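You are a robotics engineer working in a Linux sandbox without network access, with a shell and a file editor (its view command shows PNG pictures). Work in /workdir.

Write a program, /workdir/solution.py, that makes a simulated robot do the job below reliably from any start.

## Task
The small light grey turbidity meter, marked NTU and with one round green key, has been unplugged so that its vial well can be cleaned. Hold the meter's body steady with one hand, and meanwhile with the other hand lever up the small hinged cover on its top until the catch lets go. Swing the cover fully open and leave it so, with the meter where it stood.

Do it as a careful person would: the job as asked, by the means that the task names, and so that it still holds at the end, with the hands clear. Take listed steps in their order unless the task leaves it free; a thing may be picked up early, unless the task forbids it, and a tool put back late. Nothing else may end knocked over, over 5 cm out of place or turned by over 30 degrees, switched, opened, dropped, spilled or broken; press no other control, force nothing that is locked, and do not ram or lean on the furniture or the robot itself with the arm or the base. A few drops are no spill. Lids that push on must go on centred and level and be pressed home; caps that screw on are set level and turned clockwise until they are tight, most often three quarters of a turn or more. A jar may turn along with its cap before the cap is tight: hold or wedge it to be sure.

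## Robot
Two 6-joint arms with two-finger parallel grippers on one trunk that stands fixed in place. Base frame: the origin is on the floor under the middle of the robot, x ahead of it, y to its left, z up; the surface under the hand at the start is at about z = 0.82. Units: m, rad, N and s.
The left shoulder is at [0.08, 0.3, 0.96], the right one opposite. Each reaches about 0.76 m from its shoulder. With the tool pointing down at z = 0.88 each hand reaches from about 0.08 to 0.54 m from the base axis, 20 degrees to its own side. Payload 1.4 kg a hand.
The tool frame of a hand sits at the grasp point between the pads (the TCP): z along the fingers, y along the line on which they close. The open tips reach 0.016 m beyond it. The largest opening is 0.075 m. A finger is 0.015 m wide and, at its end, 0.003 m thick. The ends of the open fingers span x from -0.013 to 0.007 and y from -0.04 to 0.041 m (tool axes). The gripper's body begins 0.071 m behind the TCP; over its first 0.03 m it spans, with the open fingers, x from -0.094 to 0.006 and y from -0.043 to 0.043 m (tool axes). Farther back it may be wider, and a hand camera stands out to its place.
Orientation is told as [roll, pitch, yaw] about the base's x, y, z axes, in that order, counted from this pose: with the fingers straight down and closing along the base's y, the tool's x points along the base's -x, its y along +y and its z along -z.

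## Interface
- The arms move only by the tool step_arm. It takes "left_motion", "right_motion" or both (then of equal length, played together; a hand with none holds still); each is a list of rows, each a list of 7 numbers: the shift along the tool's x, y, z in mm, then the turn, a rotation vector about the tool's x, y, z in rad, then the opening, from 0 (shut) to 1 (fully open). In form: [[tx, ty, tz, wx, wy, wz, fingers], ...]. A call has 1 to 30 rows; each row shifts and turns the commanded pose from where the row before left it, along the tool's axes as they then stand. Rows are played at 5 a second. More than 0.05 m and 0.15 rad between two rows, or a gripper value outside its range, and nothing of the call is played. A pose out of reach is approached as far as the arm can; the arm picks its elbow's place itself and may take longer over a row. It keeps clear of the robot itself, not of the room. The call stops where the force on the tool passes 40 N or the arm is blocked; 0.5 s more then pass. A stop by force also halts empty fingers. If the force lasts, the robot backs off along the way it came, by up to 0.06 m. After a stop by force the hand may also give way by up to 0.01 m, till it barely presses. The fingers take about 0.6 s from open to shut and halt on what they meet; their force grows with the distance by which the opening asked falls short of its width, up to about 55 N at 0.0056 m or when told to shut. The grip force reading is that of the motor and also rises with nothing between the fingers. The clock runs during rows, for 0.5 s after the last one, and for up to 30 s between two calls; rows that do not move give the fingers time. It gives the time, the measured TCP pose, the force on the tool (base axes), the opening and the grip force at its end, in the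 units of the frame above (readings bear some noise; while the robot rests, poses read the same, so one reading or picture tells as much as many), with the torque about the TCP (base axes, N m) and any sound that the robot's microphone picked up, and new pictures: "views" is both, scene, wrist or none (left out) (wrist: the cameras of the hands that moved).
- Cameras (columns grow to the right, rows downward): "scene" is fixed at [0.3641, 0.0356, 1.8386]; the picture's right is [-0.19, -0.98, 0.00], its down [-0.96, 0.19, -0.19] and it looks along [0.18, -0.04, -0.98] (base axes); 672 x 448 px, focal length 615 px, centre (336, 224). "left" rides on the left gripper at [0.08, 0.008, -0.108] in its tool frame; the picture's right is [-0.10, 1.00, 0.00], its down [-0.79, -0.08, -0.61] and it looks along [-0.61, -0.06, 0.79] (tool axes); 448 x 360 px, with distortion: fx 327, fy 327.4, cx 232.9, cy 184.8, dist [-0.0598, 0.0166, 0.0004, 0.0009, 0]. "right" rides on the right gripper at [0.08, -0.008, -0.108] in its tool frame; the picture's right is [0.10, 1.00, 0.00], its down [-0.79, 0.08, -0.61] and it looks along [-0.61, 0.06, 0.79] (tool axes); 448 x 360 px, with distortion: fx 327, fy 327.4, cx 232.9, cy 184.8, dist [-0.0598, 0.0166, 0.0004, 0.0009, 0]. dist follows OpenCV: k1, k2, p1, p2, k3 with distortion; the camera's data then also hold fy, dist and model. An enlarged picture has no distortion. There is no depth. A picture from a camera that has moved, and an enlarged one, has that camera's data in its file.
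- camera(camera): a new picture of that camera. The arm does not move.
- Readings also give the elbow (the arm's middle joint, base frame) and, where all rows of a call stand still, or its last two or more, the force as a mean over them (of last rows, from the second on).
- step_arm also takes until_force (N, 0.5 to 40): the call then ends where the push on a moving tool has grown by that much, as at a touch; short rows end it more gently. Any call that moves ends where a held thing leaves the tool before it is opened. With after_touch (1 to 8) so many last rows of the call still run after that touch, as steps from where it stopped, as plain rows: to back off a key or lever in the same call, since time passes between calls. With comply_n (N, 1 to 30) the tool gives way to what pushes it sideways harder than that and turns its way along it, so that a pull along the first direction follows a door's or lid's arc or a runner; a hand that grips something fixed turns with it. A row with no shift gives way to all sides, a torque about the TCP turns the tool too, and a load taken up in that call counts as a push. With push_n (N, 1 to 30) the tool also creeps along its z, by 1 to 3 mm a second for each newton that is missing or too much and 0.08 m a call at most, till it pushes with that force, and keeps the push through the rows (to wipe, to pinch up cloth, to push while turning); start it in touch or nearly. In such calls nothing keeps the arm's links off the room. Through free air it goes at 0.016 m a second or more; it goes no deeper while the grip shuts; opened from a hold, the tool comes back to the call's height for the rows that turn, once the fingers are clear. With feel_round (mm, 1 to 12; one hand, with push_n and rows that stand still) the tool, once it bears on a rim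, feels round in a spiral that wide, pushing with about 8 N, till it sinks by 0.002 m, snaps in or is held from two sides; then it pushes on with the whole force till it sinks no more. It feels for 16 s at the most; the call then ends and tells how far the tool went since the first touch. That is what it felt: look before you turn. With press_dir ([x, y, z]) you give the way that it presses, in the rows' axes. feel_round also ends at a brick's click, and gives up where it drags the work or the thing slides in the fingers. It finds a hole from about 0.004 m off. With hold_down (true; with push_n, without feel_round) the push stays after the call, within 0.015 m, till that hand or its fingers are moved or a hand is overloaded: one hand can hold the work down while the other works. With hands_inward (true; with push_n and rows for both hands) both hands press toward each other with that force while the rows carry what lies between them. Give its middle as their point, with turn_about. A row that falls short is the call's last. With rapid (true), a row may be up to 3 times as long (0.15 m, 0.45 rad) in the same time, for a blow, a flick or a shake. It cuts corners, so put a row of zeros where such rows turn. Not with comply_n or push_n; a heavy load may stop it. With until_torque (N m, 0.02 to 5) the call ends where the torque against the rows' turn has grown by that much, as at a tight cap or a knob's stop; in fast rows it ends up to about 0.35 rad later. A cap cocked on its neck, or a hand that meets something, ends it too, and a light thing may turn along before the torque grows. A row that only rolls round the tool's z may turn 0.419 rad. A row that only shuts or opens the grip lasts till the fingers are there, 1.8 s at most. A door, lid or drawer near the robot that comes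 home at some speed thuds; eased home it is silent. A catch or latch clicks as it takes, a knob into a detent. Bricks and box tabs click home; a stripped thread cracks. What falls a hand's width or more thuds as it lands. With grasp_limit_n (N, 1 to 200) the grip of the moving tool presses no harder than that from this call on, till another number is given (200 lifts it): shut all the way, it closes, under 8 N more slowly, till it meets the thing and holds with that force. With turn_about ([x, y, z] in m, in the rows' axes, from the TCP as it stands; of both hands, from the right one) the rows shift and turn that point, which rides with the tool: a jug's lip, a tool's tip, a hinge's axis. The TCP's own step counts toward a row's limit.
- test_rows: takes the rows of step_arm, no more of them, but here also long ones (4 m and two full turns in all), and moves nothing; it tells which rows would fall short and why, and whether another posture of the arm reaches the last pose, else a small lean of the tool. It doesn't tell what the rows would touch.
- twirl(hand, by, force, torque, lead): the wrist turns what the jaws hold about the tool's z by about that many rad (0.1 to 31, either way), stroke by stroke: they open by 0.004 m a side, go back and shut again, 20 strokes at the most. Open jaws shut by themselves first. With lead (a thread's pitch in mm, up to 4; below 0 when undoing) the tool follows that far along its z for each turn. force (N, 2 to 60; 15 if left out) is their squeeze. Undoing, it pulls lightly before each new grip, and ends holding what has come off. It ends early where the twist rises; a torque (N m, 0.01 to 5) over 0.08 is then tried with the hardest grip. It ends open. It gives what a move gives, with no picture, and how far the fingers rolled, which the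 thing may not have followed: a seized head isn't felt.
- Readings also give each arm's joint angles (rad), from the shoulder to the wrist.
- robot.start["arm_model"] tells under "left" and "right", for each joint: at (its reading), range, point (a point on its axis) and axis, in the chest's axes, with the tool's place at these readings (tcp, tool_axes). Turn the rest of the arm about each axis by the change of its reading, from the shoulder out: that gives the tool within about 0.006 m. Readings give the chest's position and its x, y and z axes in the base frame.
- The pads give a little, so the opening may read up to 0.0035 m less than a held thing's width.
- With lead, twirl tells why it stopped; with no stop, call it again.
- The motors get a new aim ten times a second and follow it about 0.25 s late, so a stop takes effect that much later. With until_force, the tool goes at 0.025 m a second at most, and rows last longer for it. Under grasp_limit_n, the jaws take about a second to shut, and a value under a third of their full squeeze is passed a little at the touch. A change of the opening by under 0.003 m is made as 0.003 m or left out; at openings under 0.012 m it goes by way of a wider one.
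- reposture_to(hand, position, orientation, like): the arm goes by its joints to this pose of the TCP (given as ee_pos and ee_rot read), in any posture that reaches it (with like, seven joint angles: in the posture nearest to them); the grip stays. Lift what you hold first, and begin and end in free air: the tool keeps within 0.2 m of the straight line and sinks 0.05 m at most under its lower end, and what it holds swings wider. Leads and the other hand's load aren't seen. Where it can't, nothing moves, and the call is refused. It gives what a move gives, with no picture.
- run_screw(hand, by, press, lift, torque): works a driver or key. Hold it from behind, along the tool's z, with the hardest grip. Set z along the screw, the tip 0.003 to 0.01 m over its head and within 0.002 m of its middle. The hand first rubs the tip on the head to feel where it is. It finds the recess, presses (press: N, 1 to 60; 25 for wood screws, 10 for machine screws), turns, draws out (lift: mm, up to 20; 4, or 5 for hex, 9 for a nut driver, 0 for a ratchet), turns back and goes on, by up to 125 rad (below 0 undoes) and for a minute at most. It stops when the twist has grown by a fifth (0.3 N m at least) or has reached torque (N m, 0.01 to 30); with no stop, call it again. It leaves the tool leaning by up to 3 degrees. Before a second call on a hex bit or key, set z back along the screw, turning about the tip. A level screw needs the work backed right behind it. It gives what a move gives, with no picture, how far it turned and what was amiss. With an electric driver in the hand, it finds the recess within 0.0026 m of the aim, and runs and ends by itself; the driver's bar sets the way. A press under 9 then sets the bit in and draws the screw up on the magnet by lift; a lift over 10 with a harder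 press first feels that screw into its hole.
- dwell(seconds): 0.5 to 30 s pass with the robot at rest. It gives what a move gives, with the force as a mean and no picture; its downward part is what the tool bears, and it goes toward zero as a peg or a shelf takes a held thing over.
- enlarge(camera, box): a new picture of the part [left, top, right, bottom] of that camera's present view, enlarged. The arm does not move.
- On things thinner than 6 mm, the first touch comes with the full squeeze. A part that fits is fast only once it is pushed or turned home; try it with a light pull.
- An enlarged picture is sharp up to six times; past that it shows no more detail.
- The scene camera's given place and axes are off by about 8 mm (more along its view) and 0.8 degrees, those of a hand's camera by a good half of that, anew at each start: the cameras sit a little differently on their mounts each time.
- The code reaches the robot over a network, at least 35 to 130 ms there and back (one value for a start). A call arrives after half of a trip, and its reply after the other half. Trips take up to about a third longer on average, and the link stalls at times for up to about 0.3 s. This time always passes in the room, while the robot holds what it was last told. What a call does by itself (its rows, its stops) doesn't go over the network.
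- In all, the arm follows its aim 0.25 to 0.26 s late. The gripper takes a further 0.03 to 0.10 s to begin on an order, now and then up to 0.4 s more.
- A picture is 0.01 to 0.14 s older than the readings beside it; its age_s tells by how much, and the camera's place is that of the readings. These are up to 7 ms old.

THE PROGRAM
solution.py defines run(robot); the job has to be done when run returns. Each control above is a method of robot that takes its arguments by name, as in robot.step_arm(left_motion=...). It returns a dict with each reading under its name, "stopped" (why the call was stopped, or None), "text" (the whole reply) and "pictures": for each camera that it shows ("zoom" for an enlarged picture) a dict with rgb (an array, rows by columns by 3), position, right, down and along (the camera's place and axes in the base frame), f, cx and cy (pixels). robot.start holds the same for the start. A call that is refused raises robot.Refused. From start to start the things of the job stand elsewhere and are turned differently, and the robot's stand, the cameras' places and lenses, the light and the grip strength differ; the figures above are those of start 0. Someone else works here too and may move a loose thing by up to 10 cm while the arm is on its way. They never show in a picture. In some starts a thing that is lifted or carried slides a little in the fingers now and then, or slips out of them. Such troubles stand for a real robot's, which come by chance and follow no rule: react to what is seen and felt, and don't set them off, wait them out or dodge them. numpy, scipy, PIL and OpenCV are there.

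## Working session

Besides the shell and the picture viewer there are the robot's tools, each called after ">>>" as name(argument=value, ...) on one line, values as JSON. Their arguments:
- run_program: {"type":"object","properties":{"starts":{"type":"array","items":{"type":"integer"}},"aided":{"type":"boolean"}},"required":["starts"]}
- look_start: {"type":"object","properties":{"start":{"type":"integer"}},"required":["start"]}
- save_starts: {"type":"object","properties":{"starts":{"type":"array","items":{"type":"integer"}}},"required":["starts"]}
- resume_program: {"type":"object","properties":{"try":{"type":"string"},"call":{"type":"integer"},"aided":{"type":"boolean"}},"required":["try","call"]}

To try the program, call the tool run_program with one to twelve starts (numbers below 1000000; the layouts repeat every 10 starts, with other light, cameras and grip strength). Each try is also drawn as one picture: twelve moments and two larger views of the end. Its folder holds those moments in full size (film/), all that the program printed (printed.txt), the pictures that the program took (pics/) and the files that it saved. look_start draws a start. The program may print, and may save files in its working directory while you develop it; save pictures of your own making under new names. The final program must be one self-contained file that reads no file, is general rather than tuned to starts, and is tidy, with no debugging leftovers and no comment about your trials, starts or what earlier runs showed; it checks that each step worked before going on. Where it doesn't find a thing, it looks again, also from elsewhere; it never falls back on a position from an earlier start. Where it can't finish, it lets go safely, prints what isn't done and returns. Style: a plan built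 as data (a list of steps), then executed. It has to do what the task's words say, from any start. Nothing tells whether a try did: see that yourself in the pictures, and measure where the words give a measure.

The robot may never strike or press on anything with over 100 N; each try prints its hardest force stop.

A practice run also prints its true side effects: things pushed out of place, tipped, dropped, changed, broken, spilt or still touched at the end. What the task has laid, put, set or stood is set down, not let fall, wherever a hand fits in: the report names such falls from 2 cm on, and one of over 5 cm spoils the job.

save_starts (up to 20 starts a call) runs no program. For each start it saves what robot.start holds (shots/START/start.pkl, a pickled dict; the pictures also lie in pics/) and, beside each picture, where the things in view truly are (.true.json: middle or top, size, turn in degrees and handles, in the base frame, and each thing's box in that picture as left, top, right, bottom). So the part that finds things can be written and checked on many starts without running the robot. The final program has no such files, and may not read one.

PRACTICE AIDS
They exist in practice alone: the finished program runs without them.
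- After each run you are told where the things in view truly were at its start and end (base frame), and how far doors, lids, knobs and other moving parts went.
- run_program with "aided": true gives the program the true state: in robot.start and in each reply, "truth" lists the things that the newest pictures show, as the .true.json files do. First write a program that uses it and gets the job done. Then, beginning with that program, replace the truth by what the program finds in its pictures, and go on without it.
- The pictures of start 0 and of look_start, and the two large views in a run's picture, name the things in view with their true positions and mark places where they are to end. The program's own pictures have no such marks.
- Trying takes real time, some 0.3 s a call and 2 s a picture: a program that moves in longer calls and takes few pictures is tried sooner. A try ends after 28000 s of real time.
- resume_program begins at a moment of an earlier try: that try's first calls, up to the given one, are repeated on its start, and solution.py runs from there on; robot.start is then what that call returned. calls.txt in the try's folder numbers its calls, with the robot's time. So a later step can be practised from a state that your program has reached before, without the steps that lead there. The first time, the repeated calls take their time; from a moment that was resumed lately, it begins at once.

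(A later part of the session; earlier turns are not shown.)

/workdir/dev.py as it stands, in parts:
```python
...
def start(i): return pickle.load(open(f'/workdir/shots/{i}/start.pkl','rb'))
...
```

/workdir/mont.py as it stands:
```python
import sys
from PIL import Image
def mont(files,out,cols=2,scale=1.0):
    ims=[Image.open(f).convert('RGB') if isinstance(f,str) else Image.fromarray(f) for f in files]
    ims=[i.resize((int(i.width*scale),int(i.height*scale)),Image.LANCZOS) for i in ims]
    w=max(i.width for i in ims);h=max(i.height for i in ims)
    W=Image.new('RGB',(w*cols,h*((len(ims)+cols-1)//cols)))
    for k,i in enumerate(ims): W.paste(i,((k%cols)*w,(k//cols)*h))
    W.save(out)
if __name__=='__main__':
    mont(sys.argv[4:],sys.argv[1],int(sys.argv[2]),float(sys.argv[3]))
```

View /tmp/all.png

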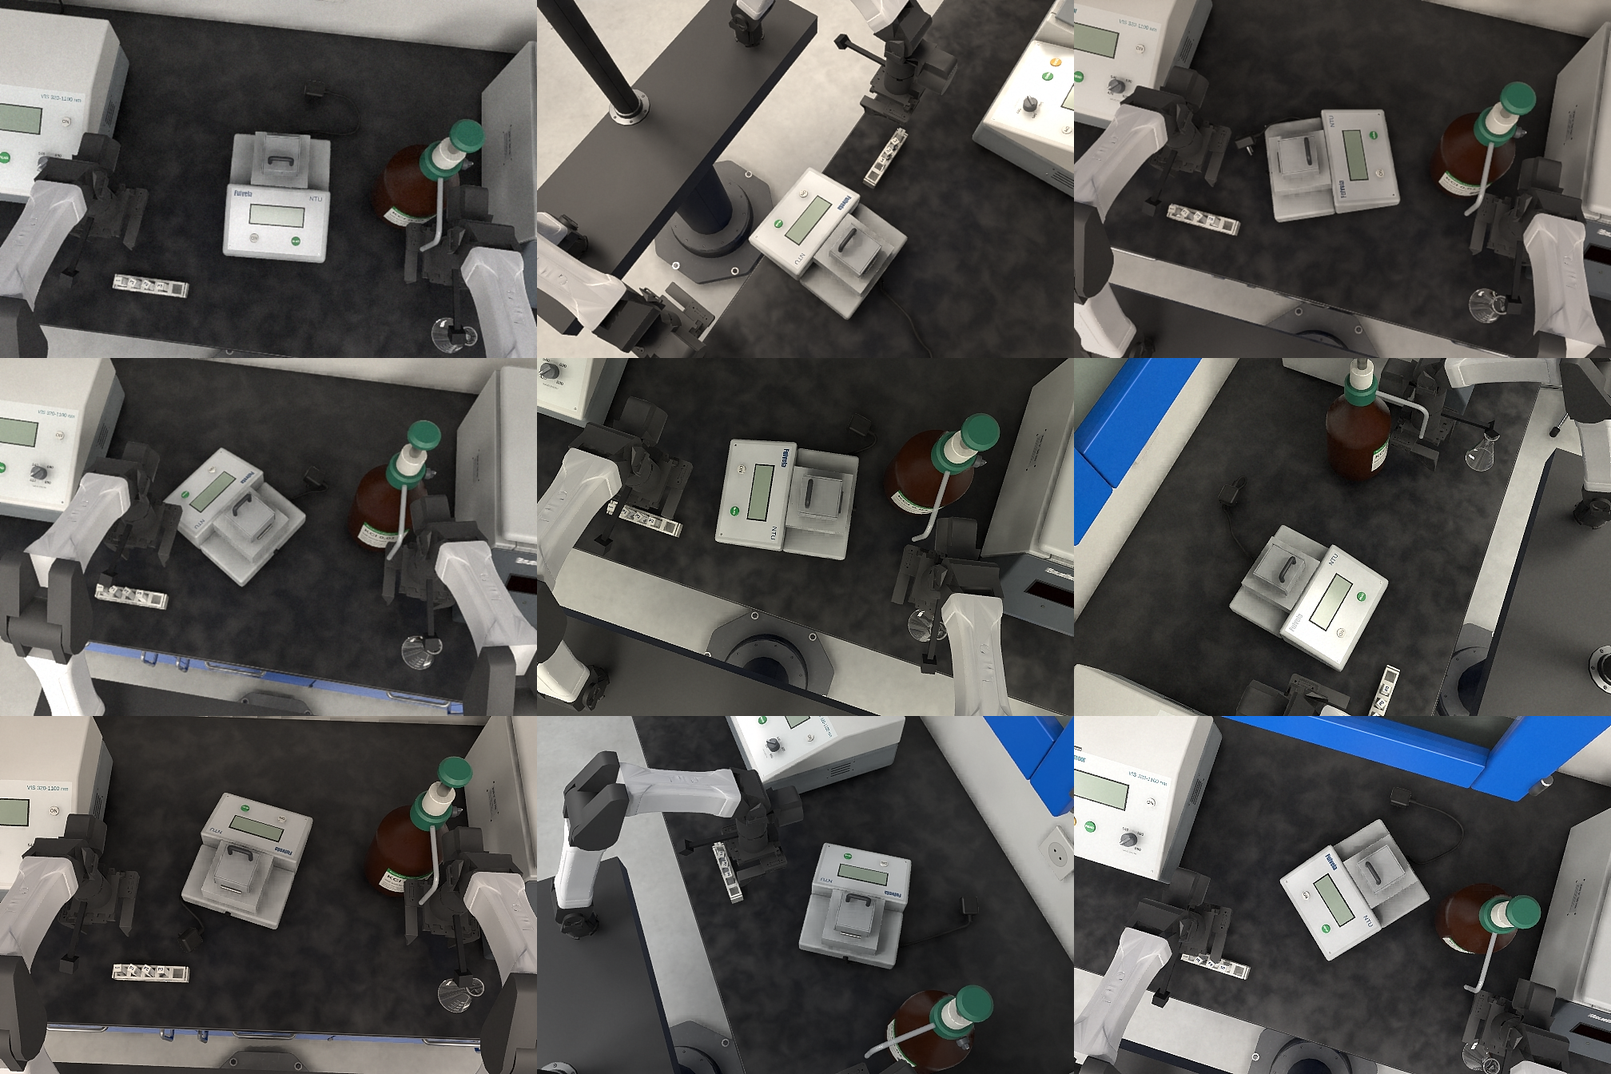

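```bash
cd /workdir && cat > /tmp/t.py <<'E'
from dev import *
for i in range(10):
    t={}
    for j in (i,i+10):
        for c in ('scene','left','right'):
            for x in json.load(open(f'shots/{j}/pics/000_{c}.true.json'))['things']: t[x['name']]=x
    print(i,[(k[:14],t[k]['centre'][:2]) for k in t if k in('bottle-top dispenser','extraction flask','cuvette rack','turbidity meter')],[(k,t[k]['centre'],t[k].get('size')) for k in t if k in ('spectrophotometer','centrifuge') or 'plug' in k])
    s=start(i);print('   ',s['left_ee_pos'],s['right_ee_pos'],s['chest position'])
print(set(t))
E
python3 /tmp/t.py; cat runs/006_start3/printed.txt | tail -30; cat runs/006_start3/calls.txt | cut -c1-220 | head -40
```

```text
0 [('turbidity mete', [0.599, -0.018]), ('extraction fla', [0.31, -0.36]), ('cuvette rack', [0.33, 0.22]), ('bottle-top dis', [0.536, -0.26])] [('spectrophotometer', [0.635, 0.58, 0.905], [0.44, 0.35, 0.17])]
    [0.3973, 0.2975, 0.8866] [0.3988, -0.3016, 0.8853] [0.0002, -0.0, 0.9599]
1 [('turbidity mete', [0.536, -0.005]), ('extraction fla', [0.31, -0.36]), ('cuvette rack', [0.33, 0.22]), ('bottle-top dis', [0.536, -0.26])] [('spectrophotometer', [0.635, 0.58, 0.905], [0.44, 0.35, 0.17])]
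    [0.3982, 0.2988, 0.886] [0.3973, -0.3026, 0.8855] [-0.0, 0.0002, 0.9601]
2 [('turbidity mete', [0.475, -0.004]), ('cuvette rack', [0.48, 0.22]), ('extraction fla', [0.46, -0.36]), ('bottle-top dis', [0.686, -0.26])] []
    [0.3963, 0.3028, 0.8949] [0.3052, -0.3001, 0.8845] [0.0001, 0.0001, 0.9601]
3 [('turbidity mete', [0.503, 0.051]), ('cuvette rack', [0.33, 0.27]), ('extraction fla', [0.31, -0.31]), ('bottle-top dis', [0.536, -0.21])] [('turbidity meter plug', [0.5, 0.228, 0.85], [0.036, 0.04, 0.043])]
    [0.3975, 0.3003, 0.8863] [0.398, -0.2977, 0.8854] [-0.0001, -0.0001, 0.9601]
4 [('turbidity mete', [0.535, 0.152]), ('cuvette rack', [0.33, 0.32]), ('extraction fla', [0.31, -0.26]), ('bottle-top dis', [0.536, -0.16])] [('turbidity meter plug', [0.645, -0.007, 0.842], [0.036, 0.04, 0.043])]
    [0.3987, 0.2975, 0.8867] [0.3883, -0.2243, 0.8858] [-0.0002, -0.0, 0.9602]
5 [('turbidity mete', [0.503, 0.069]), ('extraction fla', [0.36, -0.26]), ('cuvette rack', [0.38, 0.32]), ('bottle-top dis', [0.586, -0.16])] [('turbidity meter plug', [0.684, -0.013, 0.841], [0.036, 0.04, 0.043])]
    [0.3996, 0.3007, 0.8858] [0.3899, -0.2239, 0.8856] [0.0001, -0.0, 0.9599]
6 [('turbidity mete', [0.532, 0.083]), ('extraction fla', [0.31, -0.36]), ('cuvette rack', [0.33, 0.22]), ('bottle-top dis', [0.536, -0.26])] [('spectrophotometer', [0.635, 0.58, 0.905], [0.44, 0.35, 0.17])]
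    [0.3936, 0.2987, 0.8903] [0.3975, -0.3015, 0.886] [0.0002, 0.0001, 0.96]
7 [('turbidity mete', [0.572, 0.044]), ('extraction fla', [0.31, -0.36]), ('cuvette rack', [0.33, 0.22]), ('bottle-top dis', [0.538, -0.258])] [('turbidity meter plug', [0.397, 0.156, 0.841], [0.036, 0.04, 0.043]), ('spectrophotometer', [0.635, 0.58, 0.905], [0.44, 0.35, 0.17])]
    [0.3969, 0.3009, 0.8861] [0.3983, -0.3021, 0.8851] [-0.0, -0.0001, 0.96]
8 [('turbidity mete', [0.618, 0.143]), ('extraction fla', [0.36, -0.26]), ('cuvette rack', [0.38, 0.32]), ('bottle-top dis', [0.586, -0.16])] []
    [0.3988, 0.297, 0.8868] [0.3894, -0.2241, 0.8857] [0.0001, -0.0001, 0.96]
9 [('turbidity mete', [0.613, 0.035]), ('extraction fla', [0.36, -0.31]), ('cuvette rack', [0.38, 0.27]), ('bottle-top dis', [0.586, -0.21])] [('spectrophotometer', [0.685, 0.63, 0.905], [0.44, 0.35, 0.17])]
    [0.3994, 0.3007, 0.8869] [0.398, -0.3006, 0.8857] [-0.0001, 0.0002, 0.96]
{'cuvette rack', 'turbidity meter cord', 'spectrophotometer read key', 'spectrophotometer', 'spectrophotometer wavelength dial', 'cuvette', 'turbidity meter read key', 'turbidity meter', 'bottle-top dispenser', 'turbidity meter lid', 'bench centrifuge', 'bottle-top dispenser volume dial', 'extraction flask', 'bottle-top dispenser plunger', 'turbidity meter power key', 'spectrophotometer power key'}
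[0.5503 0.6076 1.0918 1.119  1.9902 0.8824]
   settle [-0.3 -0.5  0.2]
   settle [-0.   0.3 -1.6]
   settle [-0.   0.3 -2.5]
 left t 11.2 pos [0.48   0.0858 0.9654] err mm [ -2.8   1.  -16.5] deg [ 0.3 -0.3 -0.4] F [-1.6, 0.6, 1.0] w 0.0086 34.7
(-0.0, [0.503, 0.051, 0.862], 23.0, 0)
3 (1.0, [0.503, 0.051, 0.862], 23.0, 0) [ 1.  -0.1 -4.9] [8.3, -5.4, 5.4] 0.0086 []
6 (2.7, [0.503, 0.051, 0.862], 23.0, 0) [ 1.5 -1.3 -5.7] [3.9, -3.9, 2.6] 0.0086 []
9 (5.3, [0.503, 0.051, 0.862], 23.0, 0) [ 1.8 -2.2 -5.7] [5.1, -4.5, 3.3] 0.0086 []
12 (7.4, [0.503, 0.051, 0.862], 23.0, 0) [ 2.3 -3.  -6.1] [4.7, -4.3, 3.3] 0.0086 []
16 (11.1, [0.503, 0.051, 0.862], 23.0, 0) [ 2.8 -4.  -5.9] [4.9, -5.1, 3.3] 0.0086 []
20 (13.9, [0.503, 0.051, 0.862], 23.0, 0) [ 3.4 -5.5 -5.9] [1.0, -2.1, 0.1] 0.0086 []
25 (18.2, [0.503, 0.051, 0.862], 23.0, 0) [ 4.  -6.9 -5.5] [4.2, -4.3, 2.5] 0.0086 []
30 (22.8, [0.503, 0.051, 0.862], 23.0, 0) [ 4.2 -7.6 -4.7] [4.2, -4.5, 0.6] 0.0086 []
40 (31.7, [0.503, 0.051, 0.862], 23.0, 0) [ 4.8 -9.8 -3. ] [4.3, -3.8, 1.5] 0.0086 []
open (31.7, [0.503, 0.051, 0.862], 23.0, 0) []
back (31.7, [0.503, 0.051, 0.862], 23.0, 0) []
(31.7, [0.503, 0.051, 0.862], 23.0, 0)
1 2.2 s step_arm
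2 5.2 s step_arm
3 6.1 s step_arm
4 7.3 s step_arm
5 8.1 s step_arm
6 9.0 s step_arm
7 11.2 s step_arm
8 12.1 s step_arm
9 12.9 s step_arm
10 13.8 s step_arm
11 14.6 s step_arm
12 15.7 s step_arm
13 16.8 s step_arm
14 17.8 s step_arm
15 18.9 s step_arm
16 20.1 s step_arm
17 23.0 s step_arm
18 24.5 s step_arm
19 30.1 s dwell
20 30.2 s camera
```

```bash
cd /workdir && cat > /tmp/t.py <<'E'
from dev import *
for i in range(20):
    for c in ('scene','left','right'):
        for x in json.load(open(f'shots/{i}/pics/000_{c}.true.json'))['things']:
            if 'centrif' in x['name']: print(i,c,{k:v for k,v in x.items() if k!='box'})
E
python3 /tmp/t.py | cut -c1-200; python3 mont.py /tmp/m.png 3 1 runs/007_start13/pics/{020_left,021_zoom,023_left,025_zoom}.png shots/4/pics/000_right.png shots/0/pics/000_right.png
```

```text
2 scene {'name': 'centrifuge cupboard left drawer', 'centre': [0.591, -0.4, 0.67], 'handles': [[0.38, -0.4, 0.693]], 'moves': 'slides', 'axis': [-1.0, 0.0, 0.0], 'now': 0.0, 'shut_open': [0.0, 0.39]}
2 left {'name': 'centrifuge cupboard left drawer', 'centre': [0.591, -0.4, 0.67], 'handles': [[0.38, -0.4, 0.693]], 'moves': 'slides', 'axis': [-1.0, 0.0, 0.0], 'now': 0.0, 'shut_open': [0.0, 0.39]}
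2 right {'name': 'centrifuge cupboard left drawer', 'centre': [0.591, -0.4, 0.67], 'handles': [[0.38, -0.4, 0.693]], 'moves': 'slides', 'axis': [-1.0, 0.0, 0.0], 'now': 0.0, 'shut_open': [0.0, 0.39]}
3 scene {'name': 'centrifuge cupboard left drawer', 'centre': [0.441, -0.35, 0.67], 'handles': [[0.23, -0.35, 0.693]], 'moves': 'slides', 'axis': [-1.0, 0.0, 0.0], 'now': 0.0, 'shut_open': [0.0, 0.39]
3 left {'name': 'centrifuge cupboard left drawer', 'centre': [0.441, -0.35, 0.67], 'handles': [[0.23, -0.35, 0.693]], 'moves': 'slides', 'axis': [-1.0, 0.0, 0.0], 'now': 0.0, 'shut_open': [0.0, 0.39]}
3 right {'name': 'centrifuge cupboard left drawer', 'centre': [0.441, -0.35, 0.67], 'handles': [[0.23, -0.35, 0.693]], 'moves': 'slides', 'axis': [-1.0, 0.0, 0.0], 'now': 0.0, 'shut_open': [0.0, 0.39]
4 scene {'name': 'centrifuge cupboard left drawer', 'centre': [0.441, -0.3, 0.67], 'handles': [[0.23, -0.3, 0.693]], 'moves': 'slides', 'axis': [-1.0, 0.0, 0.0], 'now': 0.0, 'shut_open': [0.0, 0.39]}
4 left {'name': 'centrifuge cupboard left drawer', 'centre': [0.441, -0.3, 0.67], 'handles': [[0.23, -0.3, 0.693]], 'moves': 'slides', 'axis': [-1.0, 0.0, 0.0], 'now': 0.0, 'shut_open': [0.0, 0.39]}
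4 right {'name': 'centrifuge cupboard left drawer', 'centre': [0.441, -0.3, 0.67], 'handles': [[0.23, -0.3, 0.693]], 'moves': 'slides', 'axis': [-1.0, 0.0, 0.0], 'now': 0.0, 'shut_open': [0.0, 0.39]}
6 scene {'name': 'bench centrifuge', 'centre': [0.606, -0.6, 0.93], 'size': [0.36, 0.452, 0.22], 'yaw': -90.0, 'tilt': 0, 'foot_top_z': [0.82, 1.04]}
6 left {'name': 'bench centrifuge', 'centre': [0.606, -0.6, 0.93], 'size': [0.36, 0.452, 0.22], 'yaw': -90.0, 'tilt': 0, 'foot_top_z': [0.82, 1.04]}
6 right {'name': 'bench centrifuge', 'centre': [0.606, -0.6, 0.93], 'size': [0.36, 0.452, 0.22], 'yaw': -90.0, 'tilt': 0, 'foot_top_z': [0.82, 1.04]}
7 scene {'name': 'centrifuge cupboard left drawer', 'centre': [0.441, -0.4, 0.67], 'handles': [[0.23, -0.4, 0.693]], 'moves': 'slides', 'axis': [-1.0, 0.0, 0.0], 'now': 0.0, 'shut_open': [0.0, 0.39]}
7 left {'name': 'centrifuge cupboard left drawer', 'centre': [0.441, -0.4, 0.67], 'handles': [[0.23, -0.4, 0.693]], 'moves': 'slides', 'axis': [-1.0, 0.0, 0.0], 'now': 0.0, 'shut_open': [0.0, 0.39]}
7 right {'name': 'centrifuge cupboard left drawer', 'centre': [0.441, -0.4, 0.67], 'handles': [[0.23, -0.4, 0.693]], 'moves': 'slides', 'axis': [-1.0, 0.0, 0.0], 'now': 0.0, 'shut_open': [0.0, 0.39]}
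9 scene {'name': 'bench centrifuge', 'centre': [0.656, -0.55, 0.93], 'size': [0.36, 0.452, 0.22], 'yaw': -90.0, 'tilt': 0, 'foot_top_z': [0.82, 1.04]}
9 left {'name': 'bench centrifuge', 'centre': [0.656, -0.55, 0.93], 'size': [0.36, 0.452, 0.22], 'yaw': -90.0, 'tilt': 0, 'foot_top_z': [0.82, 1.04]}
9 right {'name': 'bench centrifuge', 'centre': [0.656, -0.55, 0.93], 'size': [0.36, 0.452, 0.22], 'yaw': -90.0, 'tilt': 0, 'foot_top_z': [0.82, 1.04]}
10 scene {'name': 'bench centrifuge', 'centre': [0.606, -0.6, 0.93], 'size': [0.36, 0.452, 0.22], 'yaw': -90.0, 'tilt': 0, 'foot_top_z': [0.82, 1.04]}
10 left {'name': 'bench centrifuge', 'centre': [0.606, -0.6, 0.93], 'size': [0.36, 0.452, 0.22], 'yaw': -90.0, 'tilt': 0, 'foot_top_z': [0.82, 1.04]}
10 right {'name': 'bench centrifuge', 'centre': [0.606, -0.6, 0.93], 'size': [0.36, 0.452, 0.22], 'yaw': -90.0, 'tilt': 0, 'foot_top_z': [0.82, 1.04]}
11 scene {'name': 'bench centrifuge', 'centre': [0.606, -0.6, 0.93], 'size': [0.36, 0.452, 0.22], 'yaw': -90.0, 'tilt': 0, 'foot_top_z': [0.82, 1.04]}
11 left {'name': 'bench centrifuge', 'centre': [0.606, -0.6, 0.93], 'size': [0.36, 0.452, 0.22], 'yaw': -90.0, 'tilt': 0, 'foot_top_z': [0.82, 1.04]}
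11 right {'name': 'bench centrifuge', 'centre': [0.606, -0.6, 0.93], 'size': [0.36, 0.452, 0.22], 'yaw': -90.0, 'tilt': 0, 'foot_top_z': [0.82, 1.04]}
12 scene {'name': 'centrifuge cupboard left drawer', 'centre': [0.591, -0.4, 0.67], 'handles': [[0.38, -0.4, 0.693]], 'moves': 'slides', 'axis': [-1.0, 0.0, 0.0], 'now': 0.0, 'shut_open': [0.0, 0.39]}
12 left {'name': 'centrifuge cupboard left drawer', 'centre': [0.591, -0.4, 0.67], 'handles': [[0.38, -0.4, 0.693]], 'moves': 'slides', 'axis': [-1.0, 0.0, 0.0], 'now': 0.0, 'shut_open': [0.0, 0.39]}
12 right {'name': 'centrifuge cupboard left drawer', 'centre': [0.591, -0.4, 0.67], 'handles': [[0.38, -0.4, 0.693]], 'moves': 'slides', 'axis': [-1.0, 0.0, 0.0], 'now': 0.0, 'shut_open': [0.0, 0.39]}
13 scene {'name': 'bench centrifuge', 'centre': [0.606, -0.55, 0.93], 'size': [0.36, 0.452, 0.22], 'yaw': -90.0, 'tilt': 0, 'foot_top_z': [0.82, 1.04]}
13 left {'name': 'bench centrifuge', 'centre': [0.606, -0.55, 0.93], 'size': [0.36, 0.452, 0.22], 'yaw': -90.0, 'tilt': 0, 'foot_top_z': [0.82, 1.04]}
13 right {'name': 'bench centrifuge', 'centre': [0.606, -0.55, 0.93], 'size': [0.36, 0.452, 0.22], 'yaw': -90.0, 'tilt': 0, 'foot_top_z': [0.82, 1.04]}
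14 scene {'name': 'bench centrifuge', 'centre': [0.606, -0.5, 0.93], 'size': [0.36, 0.452, 0.22], 'yaw': -90.0, 'tilt': 0, 'foot_top_z': [0.82, 1.04]}
14 left {'name': 'bench centrifuge', 'centre': [0.606, -0.5, 0.93], 'size': [0.36, 0.452, 0.22], 'yaw': -90.0, 'tilt': 0, 'foot_top_z': [0.82, 1.04]}
14 right {'name': 'bench centrifuge', 'centre': [0.606, -0.5, 0.93], 'size': [0.36, 0.452, 0.22], 'yaw': -90.0, 'tilt': 0, 'foot_top_z': [0.82, 1.04]}
15 scene {'name': 'bench centrifuge', 'centre': [0.656, -0.5, 0.93], 'size': [0.36, 0.452, 0.22], 'yaw': -90.0, 'tilt': 0, 'foot_top_z': [0.82, 1.04]}
15 left {'name': 'bench centrifuge', 'centre': [0.656, -0.5, 0.93], 'size': [0.36, 0.452, 0.22], 'yaw': -90.0, 'tilt': 0, 'foot_top_z': [0.82, 1.04]}
15 right {'name': 'bench centrifuge', 'centre': [0.656, -0.5, 0.93], 'size': [0.36, 0.452, 0.22], 'yaw': -90.0, 'tilt': 0, 'foot_top_z': [0.82, 1.04]}
16 scene {'name': 'bench centrifuge', 'centre': [0.606, -0.6, 0.93], 'size': [0.36, 0.452, 0.22], 'yaw': -90.0, 'tilt': 0, 'foot_top_z': [0.82, 1.04]}
16 left {'name': 'bench centrifuge', 'centre': [0.606, -0.6, 0.93], 'size': [0.36, 0.452, 0.22], 'yaw': -90.0, 'tilt': 0, 'foot_top_z': [0.82, 1.04]}
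16 right {'name': 'bench centrifuge', 'centre': [0.606, -0.6, 0.93], 'size': [0.36, 0.452, 0.22], 'yaw': -90.0, 'tilt': 0, 'foot_top_z': [0.82, 1.04]}
17 scene {'name': 'bench centrifuge', 'centre': [0.606, -0.6, 0.93], 'size': [0.36, 0.452, 0.22], 'yaw': -90.0, 'tilt': 0, 'foot_top_z': [0.82, 1.04]}
17 left {'name': 'bench centrifuge', 'centre': [0.606, -0.6, 0.93], 'size': [0.36, 0.452, 0.22], 'yaw': -90.0, 'tilt': 0, 'foot_top_z': [0.82, 1.04]}
17 right {'name': 'bench centrifuge', 'centre': [0.606, -0.6, 0.93], 'size': [0.36, 0.452, 0.22], 'yaw': -90.0, 'tilt': 0, 'foot_top_z': [0.82, 1.04]}
18 scene {'name': 'centrifuge cupboard left drawer', 'centre': [0.491, -0.3, 0.67], 'handles': [[0.28, -0.3, 0.693]], 'moves': 'slides', 'axis': [-1.0, 0.0, 0.0], 'now': 0.0, 'shut_open': [0.0, 0.39]}
18 scene {'name': 'bench centrifuge speed dial', 'centre': [0.465, -0.515, 0.977], 'handles': [[0.465, -0.515, 0.978]], 'moves': 'turns', 'axis': [0.8, 0.0, -0.6], 'pivot': [0.475, -0.515, 0.97], 'now
18 left {'name': 'centrifuge cupboard left drawer', 'centre': [0.491, -0.3, 0.67], 'handles': [[0.28, -0.3, 0.693]], 'moves': 'slides', 'axis': [-1.0, 0.0, 0.0], 'now': 0.0, 'shut_open': [0.0, 0.39]}
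18 left {'name': 'bench centrifuge speed dial', 'centre': [0.465, -0.515, 0.977], 'handles': [[0.465, -0.515, 0.978]], 'moves': 'turns', 'axis': [0.8, 0.0, -0.6], 'pivot': [0.475, -0.515, 0.97], 'now'
18 right {'name': 'centrifuge cupboard left drawer', 'centre': [0.491, -0.3, 0.67], 'handles': [[0.28, -0.3, 0.693]], 'moves': 'slides', 'axis': [-1.0, 0.0, 0.0], 'now': 0.0, 'shut_open': [0.0, 0.39]}
18 right {'name': 'bench centrifuge speed dial', 'centre': [0.465, -0.515, 0.977], 'handles': [[0.465, -0.515, 0.978]], 'moves': 'turns', 'axis': [0.8, 0.0, -0.6], 'pivot': [0.475, -0.515, 0.97], 'now
19 scene {'name': 'bench centrifuge', 'centre': [0.656, -0.55, 0.93], 'size': [0.36, 0.452, 0.22], 'yaw': -90.0, 'tilt': 0, 'foot_top_z': [0.82, 1.04]}
19 left {'name': 'bench centrifuge', 'centre': [0.656, -0.55, 0.93], 'size': [0.36, 0.452, 0.22], 'yaw': -90.0, 'tilt': 0, 'foot_top_z': [0.82, 1.04]}
19 right {'name': 'bench centrifuge', 'centre': [0.656, -0.55, 0.93], 'size': [0.36, 0.452, 0.22], 'yaw': -90.0, 'tilt': 0, 'foot_top_z': [0.82, 1.04]}
```

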